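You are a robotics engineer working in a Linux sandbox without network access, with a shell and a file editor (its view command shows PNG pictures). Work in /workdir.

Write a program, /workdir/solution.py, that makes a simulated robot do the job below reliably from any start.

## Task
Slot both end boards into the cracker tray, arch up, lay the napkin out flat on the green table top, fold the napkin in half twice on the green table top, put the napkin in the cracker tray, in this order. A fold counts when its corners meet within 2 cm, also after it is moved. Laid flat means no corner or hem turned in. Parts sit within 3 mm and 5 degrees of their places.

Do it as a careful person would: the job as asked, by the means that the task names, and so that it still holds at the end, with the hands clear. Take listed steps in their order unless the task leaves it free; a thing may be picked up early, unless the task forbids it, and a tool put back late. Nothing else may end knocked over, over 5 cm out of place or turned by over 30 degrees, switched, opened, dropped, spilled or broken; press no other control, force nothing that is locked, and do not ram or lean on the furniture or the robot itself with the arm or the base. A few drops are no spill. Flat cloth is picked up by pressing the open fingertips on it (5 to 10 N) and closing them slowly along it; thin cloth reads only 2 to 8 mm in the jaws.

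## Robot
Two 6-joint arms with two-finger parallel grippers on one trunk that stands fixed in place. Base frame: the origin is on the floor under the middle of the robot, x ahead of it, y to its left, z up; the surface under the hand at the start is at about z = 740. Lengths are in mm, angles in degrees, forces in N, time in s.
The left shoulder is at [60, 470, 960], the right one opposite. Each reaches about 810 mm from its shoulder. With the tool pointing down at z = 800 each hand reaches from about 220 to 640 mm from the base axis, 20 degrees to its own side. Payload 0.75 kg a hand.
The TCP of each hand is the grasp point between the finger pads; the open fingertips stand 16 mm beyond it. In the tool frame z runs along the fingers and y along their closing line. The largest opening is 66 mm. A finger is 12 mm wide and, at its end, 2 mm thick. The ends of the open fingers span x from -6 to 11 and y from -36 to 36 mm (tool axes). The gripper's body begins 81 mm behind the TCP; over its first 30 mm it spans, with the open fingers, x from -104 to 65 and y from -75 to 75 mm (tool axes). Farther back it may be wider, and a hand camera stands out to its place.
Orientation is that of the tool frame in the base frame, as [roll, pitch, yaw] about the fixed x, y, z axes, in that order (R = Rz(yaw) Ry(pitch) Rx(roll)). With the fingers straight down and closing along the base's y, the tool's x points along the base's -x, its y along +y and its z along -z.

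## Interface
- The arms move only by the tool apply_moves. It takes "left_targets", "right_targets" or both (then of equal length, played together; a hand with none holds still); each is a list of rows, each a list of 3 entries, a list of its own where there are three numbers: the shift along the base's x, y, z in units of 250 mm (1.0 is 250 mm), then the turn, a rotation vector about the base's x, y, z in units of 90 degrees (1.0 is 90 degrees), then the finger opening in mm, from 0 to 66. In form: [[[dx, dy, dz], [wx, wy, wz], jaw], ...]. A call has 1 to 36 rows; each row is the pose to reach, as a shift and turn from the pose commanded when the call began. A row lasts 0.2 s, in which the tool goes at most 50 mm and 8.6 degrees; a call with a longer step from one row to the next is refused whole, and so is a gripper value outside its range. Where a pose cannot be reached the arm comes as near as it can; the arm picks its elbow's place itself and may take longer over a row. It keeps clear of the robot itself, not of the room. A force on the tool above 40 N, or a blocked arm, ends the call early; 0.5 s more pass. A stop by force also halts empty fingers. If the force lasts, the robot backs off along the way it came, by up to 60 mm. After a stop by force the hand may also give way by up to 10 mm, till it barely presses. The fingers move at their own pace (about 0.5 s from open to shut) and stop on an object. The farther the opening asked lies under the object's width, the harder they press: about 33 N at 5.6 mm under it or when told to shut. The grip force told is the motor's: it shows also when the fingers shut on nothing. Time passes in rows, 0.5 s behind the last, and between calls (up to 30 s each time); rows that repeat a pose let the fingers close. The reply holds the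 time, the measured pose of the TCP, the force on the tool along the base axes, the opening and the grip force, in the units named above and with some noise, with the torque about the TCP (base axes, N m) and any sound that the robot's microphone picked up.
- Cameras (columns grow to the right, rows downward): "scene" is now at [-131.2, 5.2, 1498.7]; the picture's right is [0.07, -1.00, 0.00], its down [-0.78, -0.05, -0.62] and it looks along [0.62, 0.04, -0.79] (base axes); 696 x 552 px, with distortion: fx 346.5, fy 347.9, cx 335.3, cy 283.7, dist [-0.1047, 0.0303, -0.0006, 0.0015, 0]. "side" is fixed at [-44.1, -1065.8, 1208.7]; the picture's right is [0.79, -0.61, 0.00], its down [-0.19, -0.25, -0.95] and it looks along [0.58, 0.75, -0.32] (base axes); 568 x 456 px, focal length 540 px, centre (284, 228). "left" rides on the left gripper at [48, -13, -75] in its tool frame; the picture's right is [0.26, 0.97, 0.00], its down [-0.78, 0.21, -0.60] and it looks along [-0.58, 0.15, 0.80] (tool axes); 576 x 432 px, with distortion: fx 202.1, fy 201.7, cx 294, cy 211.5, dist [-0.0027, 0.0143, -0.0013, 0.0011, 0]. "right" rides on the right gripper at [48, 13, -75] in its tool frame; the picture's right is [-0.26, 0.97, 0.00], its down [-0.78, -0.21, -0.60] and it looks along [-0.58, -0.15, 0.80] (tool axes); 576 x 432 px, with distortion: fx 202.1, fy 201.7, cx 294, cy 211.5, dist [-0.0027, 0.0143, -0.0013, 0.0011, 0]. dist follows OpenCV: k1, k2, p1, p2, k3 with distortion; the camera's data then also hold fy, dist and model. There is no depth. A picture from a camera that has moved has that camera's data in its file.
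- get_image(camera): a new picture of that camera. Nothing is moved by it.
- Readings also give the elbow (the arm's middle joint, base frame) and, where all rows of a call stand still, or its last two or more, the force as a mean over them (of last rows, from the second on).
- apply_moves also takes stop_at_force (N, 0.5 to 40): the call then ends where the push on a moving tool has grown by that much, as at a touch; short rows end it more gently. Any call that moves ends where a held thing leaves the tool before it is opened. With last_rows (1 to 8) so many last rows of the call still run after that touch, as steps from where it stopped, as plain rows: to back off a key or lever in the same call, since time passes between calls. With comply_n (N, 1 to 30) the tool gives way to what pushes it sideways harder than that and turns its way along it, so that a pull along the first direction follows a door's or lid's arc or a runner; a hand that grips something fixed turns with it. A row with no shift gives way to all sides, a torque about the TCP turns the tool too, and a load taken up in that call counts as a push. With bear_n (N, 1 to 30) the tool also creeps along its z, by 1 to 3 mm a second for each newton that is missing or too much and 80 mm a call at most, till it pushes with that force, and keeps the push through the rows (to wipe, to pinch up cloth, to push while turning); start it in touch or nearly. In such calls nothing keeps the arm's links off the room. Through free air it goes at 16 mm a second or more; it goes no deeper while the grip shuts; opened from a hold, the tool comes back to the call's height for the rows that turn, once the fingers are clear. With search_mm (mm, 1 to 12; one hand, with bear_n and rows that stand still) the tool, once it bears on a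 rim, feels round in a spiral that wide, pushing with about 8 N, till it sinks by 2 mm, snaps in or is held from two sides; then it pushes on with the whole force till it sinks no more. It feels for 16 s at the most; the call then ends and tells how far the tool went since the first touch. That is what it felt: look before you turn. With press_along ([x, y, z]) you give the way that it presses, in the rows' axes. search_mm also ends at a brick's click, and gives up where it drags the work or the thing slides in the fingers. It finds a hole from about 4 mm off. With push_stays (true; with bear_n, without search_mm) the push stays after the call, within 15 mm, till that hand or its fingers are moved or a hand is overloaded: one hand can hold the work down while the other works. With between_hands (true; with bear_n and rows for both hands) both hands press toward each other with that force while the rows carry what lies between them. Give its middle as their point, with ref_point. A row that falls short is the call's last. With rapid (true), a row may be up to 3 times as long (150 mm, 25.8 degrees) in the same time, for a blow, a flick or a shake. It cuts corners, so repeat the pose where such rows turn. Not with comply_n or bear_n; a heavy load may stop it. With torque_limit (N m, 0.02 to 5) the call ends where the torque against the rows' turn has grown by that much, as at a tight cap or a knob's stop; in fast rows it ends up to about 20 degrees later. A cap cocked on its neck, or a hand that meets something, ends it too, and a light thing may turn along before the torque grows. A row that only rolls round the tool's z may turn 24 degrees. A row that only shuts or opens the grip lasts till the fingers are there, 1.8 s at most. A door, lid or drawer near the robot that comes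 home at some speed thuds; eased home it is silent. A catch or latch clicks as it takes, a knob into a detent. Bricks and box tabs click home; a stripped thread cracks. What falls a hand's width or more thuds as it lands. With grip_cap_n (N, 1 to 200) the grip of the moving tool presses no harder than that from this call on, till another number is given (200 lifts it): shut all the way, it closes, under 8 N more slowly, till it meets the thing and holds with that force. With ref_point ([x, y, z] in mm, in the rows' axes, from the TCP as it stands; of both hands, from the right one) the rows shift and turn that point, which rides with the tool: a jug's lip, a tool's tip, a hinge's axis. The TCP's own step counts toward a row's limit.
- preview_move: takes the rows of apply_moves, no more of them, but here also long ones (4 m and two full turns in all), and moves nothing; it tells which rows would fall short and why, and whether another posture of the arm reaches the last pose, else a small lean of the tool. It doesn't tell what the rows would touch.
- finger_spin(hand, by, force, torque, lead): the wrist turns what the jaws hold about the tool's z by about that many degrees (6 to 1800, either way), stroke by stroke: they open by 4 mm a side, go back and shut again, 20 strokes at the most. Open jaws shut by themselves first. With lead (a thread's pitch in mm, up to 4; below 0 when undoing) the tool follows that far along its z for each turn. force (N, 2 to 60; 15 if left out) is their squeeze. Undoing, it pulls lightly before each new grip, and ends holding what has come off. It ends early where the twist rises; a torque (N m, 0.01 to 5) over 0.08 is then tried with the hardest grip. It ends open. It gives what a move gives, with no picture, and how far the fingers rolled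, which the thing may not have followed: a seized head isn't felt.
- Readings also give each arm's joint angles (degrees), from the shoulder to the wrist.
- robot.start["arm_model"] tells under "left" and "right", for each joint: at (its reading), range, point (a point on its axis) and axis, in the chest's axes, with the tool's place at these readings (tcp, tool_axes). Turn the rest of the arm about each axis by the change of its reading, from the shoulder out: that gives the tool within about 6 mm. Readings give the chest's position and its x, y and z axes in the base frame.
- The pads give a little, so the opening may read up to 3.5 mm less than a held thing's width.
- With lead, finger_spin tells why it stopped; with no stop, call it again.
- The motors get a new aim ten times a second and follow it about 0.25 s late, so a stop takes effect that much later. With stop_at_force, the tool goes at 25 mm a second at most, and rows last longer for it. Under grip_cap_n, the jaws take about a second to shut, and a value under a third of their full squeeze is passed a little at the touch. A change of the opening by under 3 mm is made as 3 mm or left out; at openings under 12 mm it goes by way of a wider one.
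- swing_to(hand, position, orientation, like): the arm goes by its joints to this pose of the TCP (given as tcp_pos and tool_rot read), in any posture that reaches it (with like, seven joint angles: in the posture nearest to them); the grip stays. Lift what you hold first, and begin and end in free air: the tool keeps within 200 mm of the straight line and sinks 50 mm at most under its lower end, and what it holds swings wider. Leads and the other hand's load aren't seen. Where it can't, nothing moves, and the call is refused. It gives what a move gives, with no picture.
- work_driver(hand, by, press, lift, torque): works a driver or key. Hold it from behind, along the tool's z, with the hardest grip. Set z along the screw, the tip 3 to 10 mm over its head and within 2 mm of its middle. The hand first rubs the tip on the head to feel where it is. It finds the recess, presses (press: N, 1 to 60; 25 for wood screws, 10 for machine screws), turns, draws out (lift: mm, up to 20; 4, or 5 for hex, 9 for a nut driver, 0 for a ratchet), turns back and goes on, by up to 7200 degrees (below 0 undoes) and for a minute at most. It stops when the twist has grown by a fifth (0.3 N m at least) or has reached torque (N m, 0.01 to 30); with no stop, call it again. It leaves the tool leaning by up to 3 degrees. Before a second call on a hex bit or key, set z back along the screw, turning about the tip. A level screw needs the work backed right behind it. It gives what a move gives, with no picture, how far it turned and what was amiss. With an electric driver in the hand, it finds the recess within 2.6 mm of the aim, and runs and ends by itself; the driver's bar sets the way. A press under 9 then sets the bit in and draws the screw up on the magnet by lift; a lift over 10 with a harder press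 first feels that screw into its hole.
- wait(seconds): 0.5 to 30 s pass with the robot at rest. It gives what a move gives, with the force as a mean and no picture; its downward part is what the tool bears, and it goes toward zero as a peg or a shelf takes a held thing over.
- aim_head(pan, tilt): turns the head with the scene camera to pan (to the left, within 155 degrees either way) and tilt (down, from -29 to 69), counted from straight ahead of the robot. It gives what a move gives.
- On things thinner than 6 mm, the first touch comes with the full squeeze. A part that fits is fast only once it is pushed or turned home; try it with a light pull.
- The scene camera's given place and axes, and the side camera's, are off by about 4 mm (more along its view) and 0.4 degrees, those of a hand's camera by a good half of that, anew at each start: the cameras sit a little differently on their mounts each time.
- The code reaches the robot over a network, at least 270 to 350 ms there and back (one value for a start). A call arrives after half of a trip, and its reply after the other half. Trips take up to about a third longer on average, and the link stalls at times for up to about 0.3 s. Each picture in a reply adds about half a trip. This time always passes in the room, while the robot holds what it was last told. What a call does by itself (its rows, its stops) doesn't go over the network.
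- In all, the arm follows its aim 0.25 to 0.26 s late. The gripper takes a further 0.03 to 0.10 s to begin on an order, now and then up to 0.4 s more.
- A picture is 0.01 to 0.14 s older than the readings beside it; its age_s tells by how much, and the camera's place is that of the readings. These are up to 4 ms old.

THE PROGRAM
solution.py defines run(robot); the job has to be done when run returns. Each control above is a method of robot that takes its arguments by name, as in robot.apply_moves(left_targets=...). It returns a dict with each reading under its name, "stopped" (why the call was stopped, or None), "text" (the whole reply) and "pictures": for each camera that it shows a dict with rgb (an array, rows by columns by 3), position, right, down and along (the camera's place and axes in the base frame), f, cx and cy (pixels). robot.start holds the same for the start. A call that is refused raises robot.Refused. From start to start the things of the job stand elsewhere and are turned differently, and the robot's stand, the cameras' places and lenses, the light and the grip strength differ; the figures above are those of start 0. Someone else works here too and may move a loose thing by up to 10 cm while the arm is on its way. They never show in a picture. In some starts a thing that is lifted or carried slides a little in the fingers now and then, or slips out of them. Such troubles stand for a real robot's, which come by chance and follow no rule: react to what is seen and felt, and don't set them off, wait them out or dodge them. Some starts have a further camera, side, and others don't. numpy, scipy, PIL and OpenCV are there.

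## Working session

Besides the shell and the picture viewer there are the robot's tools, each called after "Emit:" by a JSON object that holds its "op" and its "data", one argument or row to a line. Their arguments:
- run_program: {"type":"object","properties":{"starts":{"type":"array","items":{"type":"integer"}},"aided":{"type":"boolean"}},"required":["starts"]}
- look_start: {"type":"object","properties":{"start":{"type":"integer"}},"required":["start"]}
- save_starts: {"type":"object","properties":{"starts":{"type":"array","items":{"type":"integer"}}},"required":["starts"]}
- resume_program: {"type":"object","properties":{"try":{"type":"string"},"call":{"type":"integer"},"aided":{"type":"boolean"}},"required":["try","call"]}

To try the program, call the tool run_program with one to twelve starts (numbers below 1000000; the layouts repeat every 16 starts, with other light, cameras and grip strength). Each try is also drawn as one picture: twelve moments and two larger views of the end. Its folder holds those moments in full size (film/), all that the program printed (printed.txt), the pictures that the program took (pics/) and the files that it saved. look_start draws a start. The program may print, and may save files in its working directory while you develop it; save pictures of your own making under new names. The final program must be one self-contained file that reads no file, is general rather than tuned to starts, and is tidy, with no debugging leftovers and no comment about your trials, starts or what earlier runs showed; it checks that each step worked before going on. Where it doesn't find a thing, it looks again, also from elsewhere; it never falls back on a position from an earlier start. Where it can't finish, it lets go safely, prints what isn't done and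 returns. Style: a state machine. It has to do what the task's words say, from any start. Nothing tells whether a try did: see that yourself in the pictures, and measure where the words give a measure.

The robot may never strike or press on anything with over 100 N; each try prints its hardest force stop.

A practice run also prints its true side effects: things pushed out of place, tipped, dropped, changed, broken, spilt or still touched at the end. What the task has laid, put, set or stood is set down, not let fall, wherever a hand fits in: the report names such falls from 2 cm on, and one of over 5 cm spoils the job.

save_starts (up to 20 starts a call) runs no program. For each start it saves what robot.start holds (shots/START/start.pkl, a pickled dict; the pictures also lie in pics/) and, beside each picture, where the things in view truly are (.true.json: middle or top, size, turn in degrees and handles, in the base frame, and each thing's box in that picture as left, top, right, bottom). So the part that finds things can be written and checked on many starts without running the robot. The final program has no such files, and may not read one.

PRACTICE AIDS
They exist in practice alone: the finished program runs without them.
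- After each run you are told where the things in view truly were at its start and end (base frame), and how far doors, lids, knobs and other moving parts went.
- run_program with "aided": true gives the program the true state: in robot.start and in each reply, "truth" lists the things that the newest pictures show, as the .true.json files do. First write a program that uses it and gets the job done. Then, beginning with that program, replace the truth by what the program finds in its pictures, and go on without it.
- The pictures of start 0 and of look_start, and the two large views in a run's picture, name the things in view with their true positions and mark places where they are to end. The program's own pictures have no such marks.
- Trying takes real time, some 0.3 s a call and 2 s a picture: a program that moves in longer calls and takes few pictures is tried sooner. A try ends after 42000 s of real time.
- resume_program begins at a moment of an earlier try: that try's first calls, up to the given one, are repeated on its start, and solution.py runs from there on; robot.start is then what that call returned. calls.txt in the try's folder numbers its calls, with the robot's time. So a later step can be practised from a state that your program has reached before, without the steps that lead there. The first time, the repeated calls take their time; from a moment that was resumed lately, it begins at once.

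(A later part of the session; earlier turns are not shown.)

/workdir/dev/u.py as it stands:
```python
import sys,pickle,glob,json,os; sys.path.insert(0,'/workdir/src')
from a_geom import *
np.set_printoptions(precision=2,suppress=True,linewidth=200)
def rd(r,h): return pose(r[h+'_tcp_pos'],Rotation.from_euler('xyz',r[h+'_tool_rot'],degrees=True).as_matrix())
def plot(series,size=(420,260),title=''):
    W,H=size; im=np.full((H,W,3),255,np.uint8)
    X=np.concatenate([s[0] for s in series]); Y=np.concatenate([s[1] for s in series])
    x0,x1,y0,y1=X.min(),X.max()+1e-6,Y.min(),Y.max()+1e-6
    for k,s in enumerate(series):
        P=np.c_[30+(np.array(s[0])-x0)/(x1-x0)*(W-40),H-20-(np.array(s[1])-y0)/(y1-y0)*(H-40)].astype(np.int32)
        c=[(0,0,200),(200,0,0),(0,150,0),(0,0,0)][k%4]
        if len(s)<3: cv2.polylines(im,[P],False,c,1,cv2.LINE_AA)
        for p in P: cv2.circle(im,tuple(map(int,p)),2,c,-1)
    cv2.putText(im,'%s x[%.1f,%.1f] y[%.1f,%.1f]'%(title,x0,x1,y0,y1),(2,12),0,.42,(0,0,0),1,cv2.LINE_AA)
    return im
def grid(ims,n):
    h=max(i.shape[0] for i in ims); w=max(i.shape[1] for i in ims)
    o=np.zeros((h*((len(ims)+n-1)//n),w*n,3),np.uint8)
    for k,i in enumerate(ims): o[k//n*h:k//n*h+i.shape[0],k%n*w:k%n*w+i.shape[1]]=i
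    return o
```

```bash
cd /workdir; cat src/h_plans.py src/i_hands.py
```

```text
# ---------------------------------------------------------------- plans for the napkin

HEM_INSET, HANG = 10.0, SIDE / 2 - 18


class Lay:
    """A way to lay down cloth that hangs from the hands: they come down while they draw it along the table."""

    def __init__(self, end, line, way, run):
        self.end, self.line, self.way, self.run = np.array([end[0], end[1], TABLE_Z]), line, way, run
        self.across, self.travel = heading(line), heading(line + 90 * way)

    def rectangle(self, width, length):
        """Points round the patch of table that reaches back from the hands' last place."""
        u, v = np.meshgrid(np.linspace(-length, 0, 13), np.linspace(-width / 2, width / 2, 13))
        rim = (np.abs(v) == width / 2) | (u == 0) | (u == -length)
        return self.end + u[rim, None] * self.travel + v[rim, None] * self.across

    def course(self, length, last):
        """Places of the point between the hands, from hanging free to this height over the table."""
        tail = max(self.run - 25 - 1.15 * length, 12)
        marks = [(self.run, length + 24), (self.run - 25, length - 2),
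                 ((self.run - 25 + tail) / 2, (length + last) / 2 + 2), (tail, last + 8), (0, last)]
        return [self.end - back * self.travel + UP * height for back, height in marks]


class Pair:
    """Two hands that hold cloth between them, and how each is turned to the line from right to left."""

    def __init__(self, poses):
        self.poses = poses
        left, right = (tip_of(T) for _, T in sorted(poses.items(), key=lambda item: item[0].name))
        self.middle, self.line, self.span = (left + right) / 2, bearing(left - right), np.linalg.norm((left - right)[:2])

    def station(self, middle, line=None, wider=0.0):
        swing = 0.0 if line is None else wrap(line - self.line)
        half = heading(self.line + swing) * (self.span + wider) / 2
        return {arm: (middle + (half if arm.name == "left" else -half) + UP * arm.floor, tool_yaw(T) + swing)
                for arm, T in self.poses.items()}

    def outward(self, arm):
        return heading(self.line) * (1 if arm.name == "left" else -1)

    def strain(self, lay, height):
        """A cost that grows as the hands get toward the end of their reach in a lay."""
        cost = 0.0
        for middle, easy in ((lay.end, 620), (lay.end - lay.run * lay.travel, 750 - 0.15 * height)):
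            for name, sign in (("left", 0.5), ("right", -0.5)):
                cost += (max(math.dist((middle + sign * self.span * lay.across)[:2], SHOULDER[name][:2]) - easy, 0) / 35) ** 2
        return cost


def lays(table, width, length, lines, runs, overhang):
    """(cost, lay) of the lays that leave cloth of this size on the free table; overhang is the mm that cost 1."""
    ends = np.stack(np.meshgrid(np.arange(224, 700, 12.0), np.arange(-130, 300, 12.0), [0.0]), axis=-1).reshape(-1, 1, 3)
    for line, way in itertools.product(lines, (1, -1)):
        shape = Lay((0, 0), line, way, 0)
        near, over = table.crowding(ends + shape.rectangle(width, length), 12, table.near + 8)
        costs = near / 6 + over / overhang + table.crowding(ends + shape.rectangle(width, 1), 0, table.near + 14)[1]
        swept = [table.crowding(ends + shape.rectangle(width, run), 6, PLATFORM_X + 40) for run in runs]
        swept = np.array([(near + over) / 8 + (max(runs) - run) / 35 for (near, over), run in zip(swept, runs)])
        costs = costs + swept.min(axis=0)
        for k in np.flatnonzero(costs < costs.min() + 5):
            yield costs[k], Lay(ends[k, 0], line, way, runs[swept[:, k].argmin()])


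def best_lay(table, pair, ranked, length, last, outlook=lambda lay: 0.0, lift=True):
    """The best (cost, lay, paths) of the first few (cost, lay) that are unlike each other; outlook adds a cost."""
    plans, tried = [], []
    for cost, lay in sorted(((cost + pair.strain(lay, length), lay) for cost, lay in ranked), key=lambda item: item[0]):
        if len(tried) >= 30 or plans and (len(tried) >= 8 or min(plan[0] for plan in plans) < cost + 0.6):
            break
        if any(np.linalg.norm(lay.end - other.end) + 100 * np.linalg.norm(lay.travel - other.travel) < 22 for other in tried):
            continue
        tried.append(lay)
        ahead, course = outlook(lay), lay.course(length, last)
        top = np.array([pair.middle[0], pair.middle[1], course[0][2]])
        stations = [pair.station(pair.middle + UP * 30), pair.station(top)] if lift else []
        stations.append(pair.station((top + course[0]) / 2, pair.line + wrap(lay.line - pair.line) / 2))
        paths = ahead < np.inf and table.carry(pair.poses, stations + [pair.station(place, lay.line) for place in course])
        if paths:
            plans.append((cost + ahead + 0.7 * sum(abs(path[-1][2, 1]) > 0.01 for path in paths.values()), lay, paths))
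    return min(plans, key=lambda plan: plan[0], default=None)


def free_middle(table):
    """The middle of the place where the napkin has most room to lie open within both arms' reach."""
    def cost(item):
        return item[0] + (np.linalg.norm(item[1].end - [400 + SIDE / 2, 50, TABLE_Z]) / 50) ** 2

    lay = min((item for item in lays(table, SIDE + 20, SIDE, [90], [SIDE], 6) if item[1].way < 0), key=cost)[1]
    return lay.end - SIDE / 2 * lay.travel


def edge_grasp(table, cloth, arms, a, b, margin):
    """The best (cost, poses) to pinch the cloth at both ends of a stretch of its outline, or None."""
    spots, found = [], []
    for tip, along in ((a, unit(b - a)), (b, unit(a - b))):
        spots.append([(cloth.spot(tip, bearing(along) + skew, PINCH_GAP, margin), bearing(along) + skew,
                       (abs(skew) / 35) ** 1.5, tip) for skew in (0, -22, 22, -45, 45, 90)])
    for order in (spots, spots[::-1]):
        if unit(order[0][0][3] - order[1][0][3])[1] > -0.3:
            found.append(best_together({arm: [
                (0.5 * cost + extra + max(np.linalg.norm(spot - tip) - 36, 0) / 15, T) for spot, along, extra, tip in choices
                if spot is not None for cost, T in table.stances(arm, spot, along, PINCH_GAP)]
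                for arm, choices in zip(arms, order)}, PINCH_GAP))
    return min((f for f in found if f and Pair(f[1]).span > 110), key=lambda f: f[0], default=None)


def plan_lift(table, pair, home, height):
    """Paths that lift held cloth off the table, with the hands side by side over its free middle; or None."""
    top = np.array([min(home[0], 420), min(home[1], 90), TABLE_Z + height])
    swing = wrap(90 - pair.line)
    return table.carry(pair.poses, [pair.station(pair.middle + UP * 30)] + [
        pair.station(pair.middle + (top - pair.middle) * [part ** 2, part ** 2, part], pair.line + swing * part ** 2)
        for part in (0.45, 0.75, 1.0)])


def plan_opening(table, pair, home, length, way, weight):
    """(lay, paths) that lay hanging cloth out open; weight is the cost of drawing it against the way given."""
    ranked = [(cost + (np.linalg.norm(lay.end - SIDE / 2 * lay.travel - home) / 45) ** 2 + ((lay.line - 90) / 25) ** 2
               + weight * (lay.way != way), lay)
              for cost, lay in lays(table, SIDE + 10, SIDE, (70, 80, 90, 100, 110), (290, 315, 340, 365), 15)]
    plan = best_lay(table, pair, ranked, length, 3, lift=False)
    if plan is None:
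        raise Setback("there is no room to lay the napkin out")
    return plan[1:]


def fold_grasp(table, arms, ends, skews=(0, -12, 12, -24, 24)):
    """The best (cost, poses) to pinch a fold line at the two hems where it ends, or None."""
    found = []
    for order in (ends, ends[::-1]):
        inward = unit(order[1] - order[0])
        if inward[1] < 0.3:
            found.append(best_together({arm: [(cost + (skew / 15) ** 2, T) for skew in skews for cost, T in table.stances(
                arm, end + sign * inward * (HEM_INSET + PINCH_GAP / 2 * math.sin(math.radians(abs(skew)))),
                bearing(inward) + 90 + skew, PINCH_GAP)] for arm, end, sign in zip(arms, order, (1, -1))}, PINCH_GAP))
    return min((f for f in found if f), key=lambda f: f[0], default=None)


def plan_fold(table, arms, corners, second):
    """(grasp poses, lay, paths) that halve cloth with these corners across its longer sides, or across either."""
    middles = (corners + np.roll(corners, -1, axis=0)) / 2
    choices = sorted((middles[[0, 2]], middles[[1, 3]]), key=lambda ends: np.linalg.norm(ends[0] - ends[1]))
    grasps = [grasp for grasp in (fold_grasp(table, arms, ends) for ends in choices[:1 if second else 2]) if grasp]

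    def second_fold(lay):
        grasp = fold_grasp(table, arms, np.array([lay.end + 8 * lay.travel, lay.end - HANG * lay.travel]), (0,))
        return np.inf if grasp is None else 0.4 * grasp[0]

    for _, poses in sorted(grasps, key=lambda grasp: grasp[0]):
        pair = Pair(poses)
        lines = pair.line + (np.arange(-45, 46, 15) if second else np.arange(-90, 91, 10))
        goal = np.array([400, 20, TABLE_Z] if second else [430, 75, TABLE_Z])
        ranked = [(cost + (np.linalg.norm(lay.end - 70 * lay.travel - goal) / 60) ** 2
                   + (wrap(lay.line - pair.line) / 50) ** 2 + (0 if second else (wrap(lay.line - 90) / 30) ** 2), lay)
                  for cost, lay in lays(table, pair.span + 20, HANG + 8, lines, (210, 235, 260, 290), 1)]
        plan = best_lay(table, pair, ranked, HANG, 6, (lambda lay: 0.0) if second else second_fold)
        if plan:
            return poses, plan[1], plan[2]
    raise Setback("there is no way to fold the napkin where it lies")


# ---------------------------------------------------------------- handling cloth

PINCH_FORCE = 12.0


class Hands:
    """What the fingers do with cloth."""

    def __init__(self, rig):
        self.rig = rig

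    def approach(self, poses, jaw):
        self.rig.travel({arm: shifted(T, UP * 45) for arm, T in poses.items()}, jaw=jaw, height=860)
        self.rig.move({arm: shifted(T, UP * (arm.floor + 12)) for arm, T in poses.items()}, speed=120)
        self.rig.move({arm: shifted(T, UP * (arm.floor + 3)) for arm, T in poses.items()}, speed=50)

    def feel_floor(self, arms):
        """Notes the height at which the fingertips read when they bear on the table."""
        for arm in arms:
            edge = apply(arm.pose, box([-1.0, 9.4], [0.0], [TIP]))[:, 2].min() - TABLE_Z - 0.5
            arm.floor = float(np.clip(edge, -7.0, arm.floor + 4.0))

    def bear(self, steps, force):
        """Bears on the table through rows of (shift from where it stands, opening) for each arm."""
        return self.rig.play({arm: [(arm.joints(shifted(arm.pose, shift)), jaw) for shift, jaw in rows]
                              for arm, rows in steps.items()}, bear_n=force, press_along=DOWN)

    @staticmethod
    def draws_in(arms, gap):
        """For two hands, the shift of each toward the other that makes up for the cloth its inner finger draws in."""
        pair = Pair({arm: arm.pose for arm in arms})
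        return {arm: -pair.outward(arm) * gap / 2 * abs(arm.pose[:3, 1] @ pair.outward(arm)) for arm in arms}

    def pinch(self, shifts, gap):
        """Bears on the cloth with the open fingertips and shuts them; returns the arms that hold nothing."""
        slide = [0.33, 0.67, 1.0, 1.0] if max(map(np.linalg.norm, shifts.values())) > 6 else []
        parts = [0.0] * 3 + slide
        self.bear({arm: [(part * shift, gap) for part in parts] + [(parts[-1] * shift, 0.0)] for arm, shift in shifts.items()},
                  PINCH_FORCE)
        self.feel_floor(shifts)
        return [arm for arm in shifts if arm.gap < 1.2]

    def take(self, poses):
        """Pinches the cloth up with these poses; a hand that misses tries once more."""
        self.approach(poses, PINCH_GAP)
        empty = self.pinch(self.draws_in(poses, PINCH_GAP) if len(poses) > 1 else dict.fromkeys(poses, 0 * UP), PINCH_GAP)
        if empty:
            self.bear({arm: [(0 * UP, PINCH_GAP + 8)] for arm in empty}, 6)
            empty = self.pinch(dict.fromkeys(empty, 0 * UP), PINCH_GAP + 8)
        if empty:
            self.bear({arm: [(0 * UP, PINCH_GAP)] for arm in poses}, 6)
            self.rise(poses)
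            raise Setback("the fingers did not get hold of the napkin")

    def follow(self, paths, first=0, last=None, **options):
        """Moves along a stretch of planned paths with the cloth in the fingers."""
        reply = self.rig.move({arm: path[first:last] for arm, path in paths.items()}, **options)
        if reply["stopped"] or any(arm.gap < 0.9 for arm in paths):
            raise Setback("the napkin slipped from the fingers")
        if any(apart(arm.pose, path[first:last][-1])[0] > 30 for arm, path in paths.items()):
            raise Setback("the hands fell short with the napkin")

    def stretch(self, moving, holding):
        """Draws one hand away from the other until the cloth between them is taut."""
        for _ in range(2):
            pair = Pair({arm: arm.pose for arm in (moving, holding)})
            self.rig.play({moving: [(moving.q, 0.0)] * 2}, bear_n=2, press_along=pair.outward(moving).tolist())
            if min(moving.gap, holding.gap) < 0.9:
                raise Setback("the napkin slipped from the fingers")
            if np.linalg.norm(moving.tip - holding.tip) < pair.span + 60:
                break

    def rise(self, arms, sweep=(0.0, 0.0, 0.0)):
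        self.rig.move({arm: [arm.nearest(shifted(arm.pose, np.add(sweep, UP * height))) for height in (6, 60)]
                       for arm in arms}, speed=110)

    def release(self, arms, sweep=(0.0, 0.0, 0.0)):
        """Opens the fingers a little and draws them off the cloth."""
        self.rig.grip(arms, 16.0)
        self.rise(arms, sweep)

    def unpinch(self, arms):
        """Opens the fingers on the table, so that they smooth out what they had drawn up, and draws them apart."""
        shifts = self.draws_in(arms, PINCH_GAP + 6)
        self.bear({arm: [(0 * UP, 0.0)] * 2 + [(0 * UP, PINCH_GAP)] + [(-part * shift, PINCH_GAP) for part in (0.3, 0.6, 1, 1)]
                   for arm, shift in shifts.items()}, 4)
        self.rise(arms)

    def lay(self, paths):
        """Takes hanging cloth to the start of its lay, lets it come to rest and lays it down."""
        self.follow(paths, 0, -4, speed=130, hold=2)
        self.follow(paths, -4, None, speed=110)

    def draw(self, strokes):
        """Sets the fingertips on the cloth and slides it along the table, from a first to a last pose for each arm."""
        self.approach({arm: first for arm, (first, _) in strokes.items()}, STROKE_GAP)
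        self.bear({arm: [(0 * UP, STROKE_GAP)] * 2 for arm in strokes}, 4)
        self.rig.move({arm: shifted(last, UP * (arm.tip[2] - TABLE_Z)) for arm, (_, last) in strokes.items()},
                      speed=110, bear_n=4, press_along=DOWN)
        self.rise(strokes)
```

```bash
cd /workdir; cat src/j_job.py; cat dev/e15.py dev/trace.py
```

```text
# ---------------------------------------------------------------- the job

class Job:
    """The state machine: each state is a method that returns the name of the next."""

    def __init__(self, robot):
        self.rig = Rig(robot)
        self.arms = self.left, self.right = self.rig.left, self.rig.right
        self.joiner, self.hands = Joiner(self.rig, self.right), Hands(self.rig)
        self.tray, self.seated, self.racked = None, [], [-1, 1]
        self.table, self.cloth, self.home, self.leading, self.folds = None, None, None, np.zeros(3), 0
        self.slot, self.rack_moved, self.setbacks = None, pose(), {}

    def run(self):
        state = "orient"
        while state != "done":
            try:
                state = getattr(self, state)()
            except Setback as setback:
                print(f"{state}: {setback}")
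                self.setbacks[state] = self.setbacks.get(state, 0) + 1
                if self.setbacks[state] > 4:
                    break

    def park(self, *arms):
        """Takes the hands up and aside, out of the scene camera's view of the table."""
        goals = {arm: tool_pose([270, 480 if arm is self.left else -520, 1080], 180) for arm in arms}
        goals = {arm: T for arm, T in goals.items() if apart(arm.pose, T)[0] > 30}
        if goals:
            self.rig.travel(goals)

    def survey(self):
        """A picture of the table, with the tray's place brought up to date."""
        shot = self.rig.look()
        if self.tray is not None:
            tray = tray_bodies(self.tray[0].frame.world, self.seated)
            if best_fit([shot], [tray], outline=(5, 3), edge=(2, 1.5))[1] > 0.55:
                self.tray = tray
                return shot
        T = find_tray(shot, self.seated)
        if T is None:
            raise Setback("the tray is not to be seen")
        self.tray = tray_bodies(T, self.seated)
        return shot

    def orient(self):
        """Finds the tray, and calibrates both arms and all cameras on it."""
        rig, left, right = self.rig, self.left, self.right
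        self.park(left, right)
        rig.call("aim_head", pan=0.0, tilt=52.0)
        self.survey()
        tray = self.tray[0].frame.world
        middle, views = tray[:3, 3] + UP * 20, []
        for group in ([(right, middle + [-80, -40, 350], 180, 8), (left, [380, 330, 1000], 90, 52)],
                      [(right, middle + [-60, 230, 260], 90, 48)],
                      [(right, middle + [40, -120, 280], 90, 0), (left, [450, 150, 1000], 45, 50)],
                      [(right, middle + [-100, -200, 300], 230, 45), (left, [330, 20, 1000], 100, 45)]):
            rig.travel({arm: arm.nearest(viewing_pose(middle, np.array(eye), yaw, slant)) for arm, eye, yaw, slant in group})
            for arm, *_ in group:
                shot = rig.look(arm, 15, 5)
                mount = measure_mount(shot, arm)
                if fit([shot], [Body(TRAY, Frame(tray))], outline=(40, 30, 20, 10, 5)).min() > 0.5:
                    views.append((arm, arm.q.copy(), shot, mount))
        self.park(left, right)
        self.tray = tray_bodies(calibrate(rig, rig.look(), views, tray), ())
        return "fetch_board"

    def fetch_board(self):
        """Takes the nearest board out of the rack."""
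        self.park(self.right)
        shot = self.survey()
        rack = find_rack(shot, self.racked, self.tray)
        if rack is None:
            raise Setback("the rack is not to be seen")
        self.slot = self.free_slots(rack[0].frame.world)[0]
        rack = self.joiner.take(rack, *plan_fetch(self.right, rack, self.tray, self.slot), self.tray)
        table = Table(shot, self.tray[0].frame.world)
        move, T = plan_pull(self.right, rack, self.joiner.grip, self.tray, table, self.rack_moved)
        if not np.allclose(move, pose()):
            self.joiner.pull(T)
            self.rack_moved = self.rack_moved @ move
        self.racked = self.racked[1:]
        self.joiner.lift()
        return "seat_board"

    def free_slots(self, rack):
        """The empty slots, the one farther from the rack first."""
        tray = self.tray[0].frame.world
        return sorted({-1, 1} - set(self.seated), key=lambda side: -apart(tray @ slot_pose(side), rack)[0])

    def seat_board(self):
        """Slots the board in the hand into the tray."""
        if self.setbacks.get("seat_board"):
            self.survey()
        ways = ways_to_seat(self.right, self.right.pose, self.joiner.grip, self.tray, self.slot)
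        if not ways:
            raise Setback("the slot is out of reach")
        tray = self.joiner.seat(self.tray, ways[0][1], self.seated)
        self.seated.append(self.slot)
        self.tray = tray_bodies(tray[0].frame.world, self.seated)
        return "fetch_board" if self.racked else "spread"

    def view_napkin(self):
        self.park(*self.arms)
        self.table = Table(self.survey(), self.tray[0].frame.world)
        if self.table.cloth is None:
            raise Setback("the napkin is not to be seen")
        self.cloth = Cloth(self.table)
        return self.table, self.cloth

    def spread(self):
        """Looks at the napkin and decides how to get it flat."""
        table, cloth = self.view_napkin()
        self.home = free_middle(table)
        return "gather" if np.linalg.norm(cloth.middle - self.home) > 130 else "hang"

    def gather(self):
        """Slides the napkin to the free middle of the table, by its foremost part."""
        shift = self.home - self.cloth.middle
        inner = self.cloth.points[self.table.chart.value(self.cloth.depth, self.cloth.points) > 18]
        options = []
        for arm, ahead in itertools.product(self.arms, (200, 50, 0)):
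            start = inner[np.linalg.norm(inner - self.cloth.middle - ahead * unit(shift), axis=1).argmin()]
            for part in (1.0, 0.8, 0.6):
                options += [(cost + 10 * (1 - part) + (200 - ahead) / 150, arm, stroke)
                            for cost, *stroke in self.table.strokes(arm, start, start + part * shift)]
        if not options:
            raise Setback("the napkin is out of reach")
        _, arm, stroke = min(options, key=lambda option: option[0])
        self.hands.draw({arm: stroke})
        self.leading = np.zeros(3)
        return "spread"

    def hang(self):
        """Lifts the napkin by the ends of its most hem-like edge, stretches it and lays it out."""
        table, cloth, plans = self.table, self.cloth, []
        margin = 8 + 6 * self.setbacks.get("hang", 0) % 24
        for cost, a, b in cloth.edges(self.leading)[:8]:
            if plans and cost > min(plan[0] for plan in plans) - 0.3:
                break
            grasp = edge_grasp(table, cloth, self.arms, a, b, margin)
            paths = grasp and plan_lift(table, Pair(grasp[1]), self.home, SIDE + 40)
            if paths:
                plans.append((cost + 0.5 * grasp[0], cost, np.cross(unit(b - a), UP), grasp[1]))
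        if not plans:
            raise Setback("no edge of the napkin is within reach")
        _, cost, outward, poses = min(plans, key=lambda plan: plan[0])
        self.hands.take(poses)
        pair = self.pair()
        paths = plan_lift(table, pair, self.home, SIDE + 40)
        if paths is None:
            raise Setback("the napkin cannot be lifted")
        self.hands.follow(paths, speed=130)
        self.hands.stretch(self.left, self.right)
        hem = cost < 2.5
        way = 1 if outward @ heading(pair.line + 90) > 0 else -1
        lay, paths = plan_opening(table, self.pair(), self.home, SIDE + (0 if hem else 20), way, 8 if hem else 0.5)
        self.hands.lay(paths)
        self.hands.unpinch(self.arms)
        self.leading = lay.travel
        return "spread"

    def set_down(self):
        """Lays what the hands still hold of the napkin on the free middle of the table."""
        holding = [arm for arm in self.arms if arm.jaw == 0 and arm.gap > 0.9]
        if holding and max(arm.tip[2] for arm in holding) > TABLE_Z + 70:
            self.park(*(arm for arm in self.arms if arm not in holding))
            middle = np.mean([arm.tip for arm in holding], axis=0)
            way = self.home + UP * 12 - middle
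            paths = self.table.carry({arm: arm.pose for arm in holding}, [
                {arm: (arm.tip + way * part, tool_yaw(arm.pose)) for arm in holding}
                for part in ([0.6, 0.6, 0.0], [0.8, 0.8, 0.5], [1.0, 1.0, 1.0])])
            self.rig.move(paths or {arm: arm.nearest(shifted(arm.pose, way * UP + UP * 60)) for arm in holding}, speed=110)
        if holding:
            self.hands.release(holding)
        return "spread"

    def pair(self):
        return Pair({arm: arm.pose for arm in self.arms})

    def fold(self):
        """Pinches the napkin's middle line at both ends, lifts it and lays the doubled cloth down."""
        self.view_napkin()
        poses, lay, paths = plan_fold(self.table, self.arms, self.cloth.corners, self.folds == 1)
        self.hands.take(poses)
        self.hands.lay(paths)
        self.hands.release(self.arms, 14 * lay.travel)
        self.folds += 1
        return "fold" if self.folds < 2 else "stow"


def run(robot):
    Job(robot).run()
def experiment(R):
    J=Job(R); J.orient(); state='spread'; hangs=0
    for k in range(16):
        if state=='hang':
            hangs+=1
            if hangs>3: break
        try: state=getattr(J,state)()
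        except Setback as e:
            J.setbacks[state]=J.setbacks.get(state,0)+1; state='set_down'
    keepjob(J); print(J.setbacks)
def safe(f,*a,**k):
    try: f(*a,**k)
    except Exception as e: note('HOOK FAILED',repr(e))
def wrapm(owner,name,after=None,before=None):
    f=getattr(owner,name) if not isinstance(owner,dict) else owner[name]
    def g(*a,**k):
        if before: safe(before,*a,**k)
        try: r=f(*a,**k)
        except Setback as e:
            note('SETBACK in',name,e); raise
        if after: safe(after,r,*a,**k)
        return r
    if isinstance(owner,dict): owner[name]=g
    else: setattr(owner,name,g)
def tb():
    return [(t['name'][:5],t['centre'],t['yaw'],t['tilt']) for n in ('cracker tray','end board') for t in R.thing(n)]
def keepjob(J):
    d=dict(head=J.rig.head_error,arms={a.name:(a.offsets,a.mount,a.side,a.jaw) for a in (J.left,J.right)},floor=(J.left.floor,J.right.floor),
      tray=None if J.tray is None else J.tray[0].frame.world,extra=None if J.tray is None else J.tray[0].frame.world,grip=J.joiner.grip,
      vars={k:v for k,v in vars(J).items() if k not in('rig','arms','left','right','joiner','hands','tray','table','cloth','plan')})
    try: pickle.dump(d,open('state_%d.pkl'%(len(R.log)-1),'wb'))
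    except Exception as e: note('keep failed',e)
    R.save()
def restorejob(J,path):
    d=pickle.load(open(path,'rb')); restore(J.rig,path); vars(J).update(d.get('vars',{}))
    J.tray=tray_bodies(d['extra'],J.seated); J.joiner.grip=d.get('grip'); J.left.floor,J.right.floor=d.get('floor',(0,0))
def trace_states():
    for n in STATES:
        wrapm(Job,n,before=lambda J,n=n:(note('=====',n),keepjob(J)))
STATES=[n for n in ('orient','fetch_board','seat_board','spread','gather','hang','set_down','assess','lay_flat','smooth','fold','stow','inspect','finish') if hasattr(Job,n)]
def watch_after(r,J,shots,free,others=()):
    held=[b for b in free if b.frame.parent is shots[0].hand]
    D=inverse(J.drift)@J.arm.pose
    note('watch',(r*100).round().tolist(),'drift',D[:3,3]-J.arm.pose[:3,3],turn_vector(J.drift[:3,:3].T))
    note('   fit',[(b.frame.world[:3,3].round(1).tolist(),round(yaw_of(b.frame.world),1)) for b in free],[b.frame.play.change for b in held],'true',tb())
wrapm(Joiner,'measure',watch_after)
wrapm(Joiner,'go',lambda r,J,path,**k:note('go err',(inverse(J.drift)@J.arm.pose)[:3,3]-path[-1][:3,3],turn_vector((inverse(J.drift)@J.arm.pose)[:3,:3]@path[-1][:3,:3].T),'F',J.arm.force,'gap',J.arm.gap))
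wrapm(Joiner,'take',lambda r,J,*a:note('took gap',J.arm.gap,'F',J.arm.force,J.grip[:3,3],tb()))
wrapm(Joiner,'pull',lambda r,J,*a:note('pulled',tb()))
wrapm(Joiner,'lift',lambda r,J,*a:note('lifted',J.arm.gap,tb()))
wrapm(Joiner,'seat',lambda r,J,*a:note('seated',tb()))
wrapm(globals(),'plan_pull',lambda r,*a:note('plan pull',r[0][1,3],yaw_of(r[0])))
wrapm(globals(),'calibrate',lambda r,rig,sc,views,t:note('calib',len(views),r[:3,3],yaw_of(r),rig.left.offsets,rig.right.offsets,tb()))
wrapm(Job,'survey',lambda r,J:note('survey',J.tray[0].frame.world[:2,3],round(yaw_of(J.tray[0].frame.world),1),tb()))
trace_states()
wrapm(Rig,'travel',lambda r,g,goals,**k:note('travel err',*[(a.pose[:3,3]-T[:3,3],round(apart(a.pose,T)[1],1)) for a,T in goals.items()]))
def nap():
    n=R.thing('napkin')
    return (n[0]['own_corners'],'top',n[0]['top_z'],'open',n[0]['lies_open']) if n else ('unseen',)
def naps():
    n=R.thing('napkin')
    if not n: return 'unseen'
    C=np.array(n[0]['own_corners']); D=spatial.distance.pdist(C)
    return ' '.join('(%d,%d,%d)'%(c[0],c[1],c[2]-740) for c in C)+' top %d open %.2f d %s'%(n[0]['top_z']-740,n[0]['lies_open'],np.sort(D).round().astype(int))
def st(arms): return ' '.join('%s tip %s F %s gap %.1f fl %.1f'%(a.name[0],a.tip.round(),a.force.round(),a.gap,a.floor) for a in arms)
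def view_after(r,J):
    c=J.cloth; note('VIEW',naps()); note('   cloth',c.corners[:,:2].round().astype(int).tolist(),'len',c.lengths.round(),'blunt',c.blunt.round(),'rag',c.ragged.round(),'area %.2f'%(c.share))
wrapm(Job,'view_napkin',view_after)
wrapm(Hands,'pinch',lambda r,H,poses,*a:note('pinch',st(poses),naps()))
wrapm(Hands,'follow',lambda r,H,paths,*a,**k:note('follow',st(paths),naps()))
wrapm(Hands,'release',lambda r,H,arms,*a,**k:note('released',naps()))
wrapm(Hands,'draw',lambda r,H,paths,*a,**k:note('drawn',naps()))
wrapm(Hands,'unpinch',lambda r,H,arms,*a,**k:note('unpinched',naps()))
wrapm(Hands,'stretch',lambda r,H,a,b:(note('stretched',st([a,b]),'span %.0f'%np.linalg.norm(a.tip-b.tip)),H.rig.look(),note('   ',naps())))
wrapm(Hands,'take',before=lambda H,poses,*a,**k:note('take',*['%s %s yaw %.0f lean %.0f'%(a.name[0],tip_of(T)[:2].round(),tool_yaw(T),math.degrees(math.acos(min(-T[2,2],1)))) for a,T in poses.items()]))
def laynote(lay): return 'end %s line %d travel %s run %d'%(lay.end[:2],lay.line,lay.travel[:2],lay.run)
wrapm(globals(),'plan_opening',lambda r,t,p,h,l,way,w:note('lay',laynote(r[0]),'flip' if r[0].way!=way else 'noflip','w',w))
wrapm(globals(),'plan_fold',lambda r,*a:note('lay',laynote(r[1])))
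wrapm(Cloth,'edges',lambda r,*a:note('edges',[(round(c,1),a[:2].astype(int).tolist(),b[:2].astype(int).tolist()) for c,a,b in r[:3]]))
```

```bash
cd /workdir; cat dev/harness.py dev/mv.py dev/tx.py dev/dummy.py dev/dry.py; ls runs | tail -40 | tr '\n' ' '; cat runs/023_start10/dev.txt | grep -v 'travel err' | cut -c1-260
```

```text
# ================= dev harness (not part of the final program)
import pickle, time, traceback, os, sys
np.set_printoptions(precision=1, suppress=True, linewidth=200)
def _strip(r):
    r = dict(r)
    if r.get("pictures"): r["pictures"] = {k: {a: b for a, b in p.items() if a != "rgb"} for k, p in r["pictures"].items()}
    return r
class Recorder:
    def __init__(s, robot):
        s._r, s.start, s.Refused = robot, robot.start, robot.Refused
        s.log = [("start", {}, _strip(robot.start), 0)]; s.truth = robot.start.get("truth"); s.t0 = time.time(); s.time = robot.start.get("time", 0)
        s.out = open("dev.txt", "w")
    def __getattr__(s, name):
        def f(**k):
            t = time.time()
            try: r = getattr(s._r, name)(**k)
            except s.Refused as e:
                s.log.append((name, k, {"refused": str(e)}, time.time() - t)); s.note("REFUSED", name, str(e)[:300]); raise
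            s.log.append((name, k, _strip(r), time.time() - t))
            if r.get("truth"): s.truth = r["truth"]
            s.time = r.get("time", s.time)
            if r.get("stopped"): s.note("  stopped:", str(r["stopped"])[:200])
            for l in r.get("text", "").split("\n"):
                if "reach" in l or "sound" in l or "heard" in l: s.note("  text:", l[:200])
            return r
        return f
    def thing(s, name): return [t for t in s.truth or [] if t["name"] == name and "centre" in t]
    def note(s, *a):
        print("[%d t%.0f r%.0f]" % (len(s.log) - 1, s.time, time.time() - s.t0), *a, file=s.out); s.out.flush()
    def save(s): pickle.dump(s.log, open("log.pkl", "wb"))
R = None
def note(*a): R.note(*a)
def keep(rig, extra=None):
    pickle.dump(dict(head=rig.head_error, extra=extra, arms={a.name: (a.offsets, a.mount, a.side, a.jaw) for a in (rig.left, rig.right)}), open("state_%d.pkl" % (len(R.log) - 1), "wb"))
    R.note("kept state")
def restore(rig, path):
    d = pickle.load(open(path, "rb")); rig.head_error = d["head"]; rig.head_doubt=(1.0,0.12)
    for a in (rig.left, rig.right): a.offsets, a.mount, a.side, a.jaw = d["arms"][a.name]
    return d["extra"]
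def run(robot):
    global R
    R = Recorder(robot)
    try: experiment(R)
    except Exception:
        R.note(traceback.format_exc()); print(traceback.format_exc()[-150:])
    finally:
        R.save(); print("calls", len(R.log) - 1, "sim %.0f real %.0f" % (R.time, time.time() - R.t0))
# montage of the scene pictures taken while the napkin is handled: mv.py run starts [first call] [last call]
from v import *
def tiles(d,first=0,last=9999,W=232):
    L=load_log(d); txt=open(d+'/dev.txt').read().split('\n'); out=[]
    states=sorted((int(re.search(r'state_(\d+)',f)[1]),f) for f in glob.glob(d+'/state_*.pkl'))
    views=[int(l[1:l.index(' ')]) for l in txt if '] VIEW' in l]
    for k,e in enumerate(L):
        if e[0]!='get_image' or e[1]['camera']!='scene' or not views or k<max(views[0],first) or k>last: continue
        st=[f for n,f in states if n<=k][-1]
        g,sh=shot_at(L,k,st); ch=Chart((170,730),(-220,440),660/W)
        if k in views:
            im=sh.sample(sh.rgb,ch.pixels(sh,741))[:,:,::-1].astype(np.uint8).copy(); P=lambda p:tuple(int(v) for v in ch.cells(p)[::-1].round())
            nxt=min([v for v in views if v>k]+[9999])
            for l in txt:
                m=re.match(r'\[(\d+) .*\] take (.*)',l)
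                if m and k<=int(m[1])<nxt:
                    for h,x,y,yaw in re.findall(r'([lr]) \[\s*(-?\d+)\.\s+(-?\d+)\.\] yaw (-?\d+)',m[2]):
                        p=np.array([float(x),float(y),740]); v=heading(float(yaw)+90)*23; cv2.line(im,P(p-v),P(p+v),(255,0,0) if h=='l' else (255,0,255),2)
            n=[t for t in e[2].get('truth') or [] if t['name']=='napkin']
            im=im[::-1,::-1].copy(); H,Wd=im.shape[:2]
            for j,c in enumerate(n[0]['own_corners'] if n else []):
                a,b=P(sh.on_level(sh.pixels(np.array([c])),741)[0]); cv2.putText(im,str(j),(Wd-1-a-4,H-1-b+4),0,.4,(0,0,255),1,cv2.LINE_AA)
            lab='%s@%d %.2f'%(d.split('start')[1],k,n[0]['lies_open'] if n else 0)
        else: im=cv2.resize(sh.rgb[70:400,130:520,::-1].astype(np.uint8),(ch.x.shape[1],ch.x.shape[0]),interpolation=cv2.INTER_AREA); lab='@%d'%k
        im=np.clip(im*(135/sh.table_rgb[1]),0,255).astype(np.uint8); cv2.putText(im,lab,(2,11),0,.42,(0,0,0),1,cv2.LINE_AA); out.append(im)
    return out
if __name__=='__main__':
    rows=[tiles('/workdir/runs/%s_start%s'%(sys.argv[1],s),*map(int,sys.argv[3:5])) for s in sys.argv[2].split(',')]
    n=min(max(map(len,rows)),8); ims=[]
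    for r in rows: ims+=r+[r[0]*0]*(-len(r)%n)
    cv2.imwrite('/workdir/v/a.png',grid(ims,n))
from u import *
import re
for a in sys.argv[2:]:
    s,k=a.split('@'); L=pickle.load(open('/workdir/runs/%s_start%s/log.pkl'%(sys.argv[1],s),'rb')); e=L[int(k)]; p=[x for x in L[:int(k)] if 'left_tcp_pos' in x[2]][-1][2]
    t=' '.join(l for l in e[2]['text'].split('\n') if not re.match(r'(left_|right_|time|chest|head|truth)',l))
    print(a,{k:(v if 'targets' not in k else len(v)) for k,v in e[1].items()},'dt %.1f'%(e[2]['time']-p['time']),'moved',[(np.array(e[2][h+'_tcp_pos'])-p[h+'_tcp_pos']).round().tolist() for h in('left','right')],'F',e[2]['left_force'],e[2]['right_force'],'|',t[:520])
from v import *
import time
class Dummy:
    """follows commands exactly (with the sag model undone roughly); shows one picture"""
    class Refused(Exception): pass
    def __init__(s,start,pic):
        s.pic=pic; s.T={h:rd(start,h) for h in('left','right')}; s.gap={'left':66,'right':66}; s.t=0; s.start=s.reply(); s.rows=0
    def reply(s):
        r={'stopped':None,'text':'','time':s.t}
        for h,T in s.T.items():
            q=joints_for(h,T); r[h+'_tcp_pos']=T[:3,3]; r[h+'_tool_rot']=Rotation.from_matrix(T[:3,:3]).as_euler('xyz',degrees=True)
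            r[h+'_finger_gap']=s.gap[h]; r[h+'_force']=[0,0,0]; r[h+'_joint angles']=np.insert(q*([-1,1,1,-1,1,-1] if h=='left' else 1),2,0)
        return r
    def get_image(s,camera): return {'pictures':{camera:s.pic}}
    def apply_moves(s,**k):
        for h in s.T:
            rows=k.get(h+'_targets')
            if not rows: continue
            P=np.array([[0,0,0]]+[r[0] for r in rows])*250; assert len(rows)<=36 and np.linalg.norm(np.diff(P,axis=0),axis=1).max()<=50.01,'step'
            d,w,j=rows[-1]; s.T[h]=pose(s.T[h][:3,3]+np.array(d)*250,turn(np.array(w)*90)@s.T[h][:3,:3]); s.gap[h]=max(j,2); n=len(rows)
        s.t+=n*.2+.8
        return s.reply()
def picture(f):
    p=json.load(open(f[:-4]+'.json')); p['rgb']=cv2.imread(f)[:,:,::-1].copy(); return p
# dry run of the built solution.py on a dummy robot: dry.py picture...
from dummy import *
os.makedirs('/tmp/dry',exist_ok=True); os.chdir('/tmp/dry')
st=pickle.load(open('/workdir/shots/9/start.pkl','rb'))
for f in sys.argv[1:] or ['008_start9/pics/068']:
    G={}; exec(compile(open('/workdir/solution.py').read(),'solution.py','exec'),G)
    G['Job'].orient=lambda J:(J.survey(),'spread')[1]
    G['run'](Dummy(st,picture('/workdir/runs/'+f+'_scene.png')))
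    t=open('dev.txt').read(); print(len(t.split('\n')),'lines;',[l[:150] for l in t.split('\n') if 'HOOK' in l or 'SETBACK' in l or 'Error' in l][:4])
017_start3 017_start4 017_start7 018_start16 018_start17 018_start18 018_start20 018_start21 018_start22 018_start24 018_start26 018_start28 018_start29 018_start30 018_start31 019_start9 020_start9 021_start9 022_start0 022_start1 022_start10 022_start12 022_start13 022_start15 022_start2 022_start3 022_start4 022_start6 022_start7 022_start8 023_start0 023_start1 023_start10 023_start15 023_start2 023_start3 023_start4 023_start6 023_start7 023_start8 [0 t0 r0] ===== orient
[3 t4 r11] survey [ 360.1 -329.4] 86.1 [('crack', [358.0, -330.0, 761.0], -94.0, 0), ('end b', [549.0, -142.0, 775.0], -101.0, 0), ('end b', [592.0, -151.0, 775.0], -101.0, 0)]
[16 t36 r85] calib 7 [ 358.6 -330.8  740. ] 86.35731777692058 [ 0.5 -0.1  0.2 -0.4  0.9 -8.5] [ 0.3 -0.2  0.1 -0.8 -0.3  0.1] [('crack', [358.0, -330.0, 761.0], -94.0, 0), ('end b', [549.0, -142.0, 775.0], -101.0, 0), ('end b', [592.0, -151.0, 775.0], -101.0, 
[16 t36 r85] ===== spread
[17 t36 r89] survey [ 359.  -330.5] 86.3 [('crack', [358.0, -330.0, 761.0], -94.0, 0), ('end b', [549.0, -142.0, 775.0], -101.0, 0), ('end b', [592.0, -151.0, 775.0], -101.0, 0)]
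[17 t36 r90] VIEW (337,347,1) (260,296,1) (458,227,1) (481,399,22) top 57 open 0.30 d [ 92 155 170 175 210 245]
[17 t36 r90]    cloth [[245, 251], [465, 178], [505, 376], [304, 403]] len [232. 202. 202. 164.] blunt [43.  5.  0.  8.] rag [36. 13. 29. 49.] area 0.34
[17 t36 r90] ===== gather
[23 t52 r161] drawn (343,348,1) (267,202,1) (466,13,1) (570,266,1) top 39 open 0.55 d [165 241 274 274 310 357]
[23 t52 r161] ===== spread
[25 t57 r174] survey [ 359.  -330.5] 86.3 [('crack', [358.0, -330.0, 761.0], -94.0, 0), ('end b', [549.0, -142.0, 775.0], -101.0, 0), ('end b', [592.0, -151.0, 775.0], -101.0, 0)]
[25 t57 r175] VIEW (343,348,1) (267,202,1) (466,13,1) (570,266,1) top 39 open 0.55 d [165 241 274 274 310 357]
[25 t57 r175]    cloth [[242, 135], [459, -26], [578, 264], [297, 355]] len [271. 314. 295. 227.] blunt [69. 17. 10. 17.] rag [55.  8. 26. 72.] area 0.60
[25 t57 r175] ===== hang
[25 t57 r175] edges [(np.float64(2.8), [455, -9], [567, 262]), (np.float64(3.7), [442, -11], [567, 262]), (np.float64(4.6), [567, 262], [290, 331])]
[25 t57 r175] take l [548. 240.] yaw 158 lean 0 r [453.  21.] yaw -0 lean 25
[29 t71 r218]   text: right hand out of reach, approached as far as the arm can: row 6 (row 6: joint 2 at its end (1 is at the shoulder); short by 1.0 mm and 0.0 degrees)
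[29 t71 r218] pinch l tip [554. 225. 741.] F [-0.  4. 12.] gap 46.0 fl 0.5 r tip [468.  39. 748.] F [ -6. -10.  12.] gap 46.4 fl 4.0 (343,348,1) (267,202,1) (478,34,1) (572,255,0) top 40 open 0.53 d [165 240 247 270 310 342]
[30 t76 r269] follow l tip [ 381.  188. 1096.] F [-0. -0. -3.] gap 1.9 fl 0.5 r tip [ 386.  -16. 1096.] F [ 0.  1. -1.] gap 1.9 fl 4.0 (369,252,56) (315,-61,41) (380,9,307) (388,195,340) top 372 open 0.16 d [189 283 290 318 350 400]
[31 t77 r281] stretched l tip [ 380.  188. 1101.] F [ 6. -5.  4.] gap 1.9 fl 0.5 r tip [ 386.  -16. 1097.] F [ 2.  3. -1.] gap 1.9 fl 4.0 span 204
[32 t77 r284]     (373,256,62) (341,-60,38) (381,8,308) (388,195,345) top 377 open 0.16 d [191 281 290 319 349 402]
[32 t77 r285] lay end [236. 146.] line 90 travel [-1.  0.] run 365 flip w 0.5
[33 t82 r320] follow l tip [ 602.  250. 1104.] F [-8.  2. -4.] gap 1.9 fl 0.5 r tip [ 602.   42. 1119.] F [-8. -7. -3.] gap 1.9 fl 4.0 (593,299,46) (565,-25,46) (621,86,353) (618,255,353) top 385 open 0.14 d [169 311 325 331 375 419]
[34 t88 r378] follow l tip [236. 247. 748.] F [-4.  1.  2.] gap 1.9 fl 0.5 r tip [241.  48. 749.] F [-3. -7.  4.] gap 1.9 fl 4.0 (491,316,2) (503,-22,1) (274,32,9) (244,263,1) top 31 open 0.82 d [233 235 253 338 357 385]
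[36 t92 r416] unpinched (489,311,2) (498,-23,1) (254,-38,3) (250,300,2) top 10 open 0.84 d [239 244 334 338 407 421]
[36 t92 r416] ===== spread
[39 t102 r435] survey [ 359.  -330.5] 86.3 [('crack', [358.0, -330.0, 761.0], -94.0, 0), ('end b', [549.0, -142.0, 775.0], -101.0, 0), ('end b', [592.0, -151.0, 775.0], -101.0, 0)]
[39 t102 r435] VIEW (489,311,2) (498,-23,1) (254,-38,3) (250,300,2) top 10 open 0.84 d [239 244 334 338 407 421]
[39 t102 r435]    cloth [[198, -48], [498, -20], [489, 311], [198, 301]] len [301. 332. 291. 349.] blunt [6. 1. 2. 1.] rag [ 7. 19. 20.  6.] area 0.94
[39 t102 r435] ===== hang
[39 t102 r435] edges [(np.float64(0.6), [493, -23], [491, 305]), (np.float64(1.9), [491, 305], [198, 308]), (np.float64(2.4), [213, -56], [493, -23])]
[39 t102 r436] take l [479. 280.] yaw -180 lean 0 r [482.   9.] yaw -158 lean 25
[43 t118 r512] pinch l tip [488. 256. 741.] F [-4.  4. 13.] gap 2.3 fl 0.1 r tip [492.  36. 747.] F [ 0. -2. 12.] gap 2.3 fl 3.7 (500,269,0) (498,25,0) (283,-39,5) (262,295,2) top 19 open 0.76 d [224 239 244 335 359 377]
[44 t123 r550] follow l tip [ 383.  201. 1096.] F [-4.  3. -5.] gap 2.3 fl 0.1 r tip [ 381.  -29. 1091.] F [ 0. -1. -3.] gap 2.3 fl 3.7 (397,209,342) (387,-36,339) (346,-91,65) (365,228,49) top 370 open 0.16 d [245 282 295 320 393 411]
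[45 t124 r560] stretched l tip [ 383.  201. 1097.] F [ 2. -3.  1.] gap 2.3 fl 0.1 r tip [ 381.  -29. 1093.] F [ 0.  1. -3.] gap 2.3 fl 3.7 span 230
[46 t124 r564]     (397,208,342) (387,-36,341) (345,-93,68) (356,231,50) top 371 open 0.16 d [244 282 296 325 396 410]
[46 t124 r565] lay end [560.  74.] line 80 travel [ 1.  -0.2] run 315 noflip w 8
[47 t128 r593] follow l tip [ 271.  247. 1095.] F [ 4. -3.  2.] gap 2.3 fl 0.1 r tip [ 230.   16. 1093.] F [ 4. 10.  4.] gap 2.3 fl 3.7 (287,257,344) (233,8,340) (190,-47,72) (238,278,47) top 369 open 0.17 d [255 277 302 329 398 419]
[48 t134 r639] follow l tip [579. 188. 744.] F [-9.  5.  1.] gap 2.3 fl 0.1 r tip [541. -36. 749.] F [1. 1. 2.] gap 2.3 fl 3.7 (595,199,1) (548,-49,1) (261,-77,1) (284,258,1) top 37 open 0.78 d [252 288 317 336 405 433]
[50 t142 r715] unpinched (601,238,1) (546,-84,8) (261,-77,1) (283,258,1) top 36 open 0.84 d [285 319 327 336 431 463]
[50 t142 r715] ===== spread
[52 t148 r731] survey [ 359.  -330.6] 86.3 [('crack', [358.0, -330.0, 761.0], -94.0, 0), ('end b', [548.0, -148.0, 775.0], -99.0, 0), ('end b', [592.0, -155.0, 775.0], -99.0, 0)]
[52 t148 r731] VIEW (601,238,1) (546,-84,8) (261,-77,1) (283,258,1) top 36 open 0.84 d [285 319 327 336 431 463]
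[52 t148 r731]    cloth [[260, -78], [560, -102], [601, 243], [283, 259]] len [301. 348. 319. 338.] blunt [5. 8. 6. 5.] rag [44. 25.  6.  4.] area 0.96
[52 t148 r731] ===== hang
[52 t148 r731] edges [(np.float64(1.0), [286, 255], [263, -73]), (np.float64(1.4), [595, 239], [286, 255]), (np.float64(3.8), [587, -86], [595, 239])]
[52 t148 r731] take l [292. 223.] yaw 176 lean 0 r [277. -48.] yaw 176 lean 0
[56 t164 r812] pinch l tip [297. 195. 741.] F [-1.  3. 13.] gap 2.7 fl 0.4 r tip [286. -20. 744.] F [-2. -6. 13.] gap 2.3 fl 3.9 (601,238,1) (546,-84,8) (270,-20,0) (284,210,1) top 30 open 0.79 d [230 283 318 327 394 420]
[57 t169 r849] follow l tip [ 388.  186. 1104.] F [-7.  4. -6.] gap 2.3 fl 0.4 r tip [ 388.  -42. 1103.] F [5. 6. 3.] gap 2.3 fl 3.9 (446,237,80) (433,-93,110) (373,-39,353) (391,206,350) top 381 open 0.22 d [246 256 277 332 386 395]
[58 t170 r858] stretched l tip [ 390.  187. 1104.] F [ 4. -4.  3.] gap 2.3 fl 0.4 r tip [ 388.  -42. 1103.] F [2. 2. 0.] gap 2.3 fl 3.9 span 229
[59 t170 r861]     (415,236,79) (402,-90,109) (373,-39,353) (393,208,350) top 381 open 0.16 d [248 251 273 328 383 390]
[59 t170 r862] lay end [236.  74.] line 90 travel [-1.  0.] run 340 noflip w 8
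[60 t174 r887] follow l tip [ 574.  190. 1096.] F [-1.  1.  0.] gap 2.3 fl 0.4 r tip [ 576.  -39. 1098.] F [-9. -6. -4.] gap 2.3 fl 3.9 (569,240,89) (605,-77,108) (564,-34,345) (584,209,342) top 379 open 0.16 d [244 244 255 320 370 375]
[61 t180 r926] follow l tip [238. 188. 743.] F [-2.  3.  2.] gap 2.3 fl 0.4 r tip [236. -38. 746.] F [2. 1. 3.] gap 2.3 fl 3.9 (517,251,1) (474,-83,1) (220,-39,0) (235,212,1) top 27 open 0.77 d [251 258 285 337 380 415]
[63 t184 r961] unpinched (518,251,1) (474,-83,1) (217,-39,1) (225,245,2) top 26 open 0.82 d [261 284 293 337 412 418]
[63 t184 r961] ===== spread
[65 t189 r972] survey [ 358.9 -330.4] 86.3 [('crack', [358.0, -330.0, 761.0], -94.0, 0), ('end b', [548.0, -148.0, 775.0], -99.0, 0), ('end b', [592.0, -155.0, 775.0], -99.0, 0)]
[65 t189 r973] VIEW (518,251,1) (474,-83,1) (217,-39,1) (225,245,2) top 26 open 0.82 d [261 284 293 337 412 418]
[65 t189 r973]    cloth [[198, -67], [522, -94], [528, 247], [198, 241]] len [326. 342. 330. 308.] blunt [ 8. 29.  9.  3.] rag [17. 25. 21. 21.] area 0.96
```

```bash
cd /workdir/dev; python3 mv.py 023 0,1,2,10 
```

```text
(no output)
```

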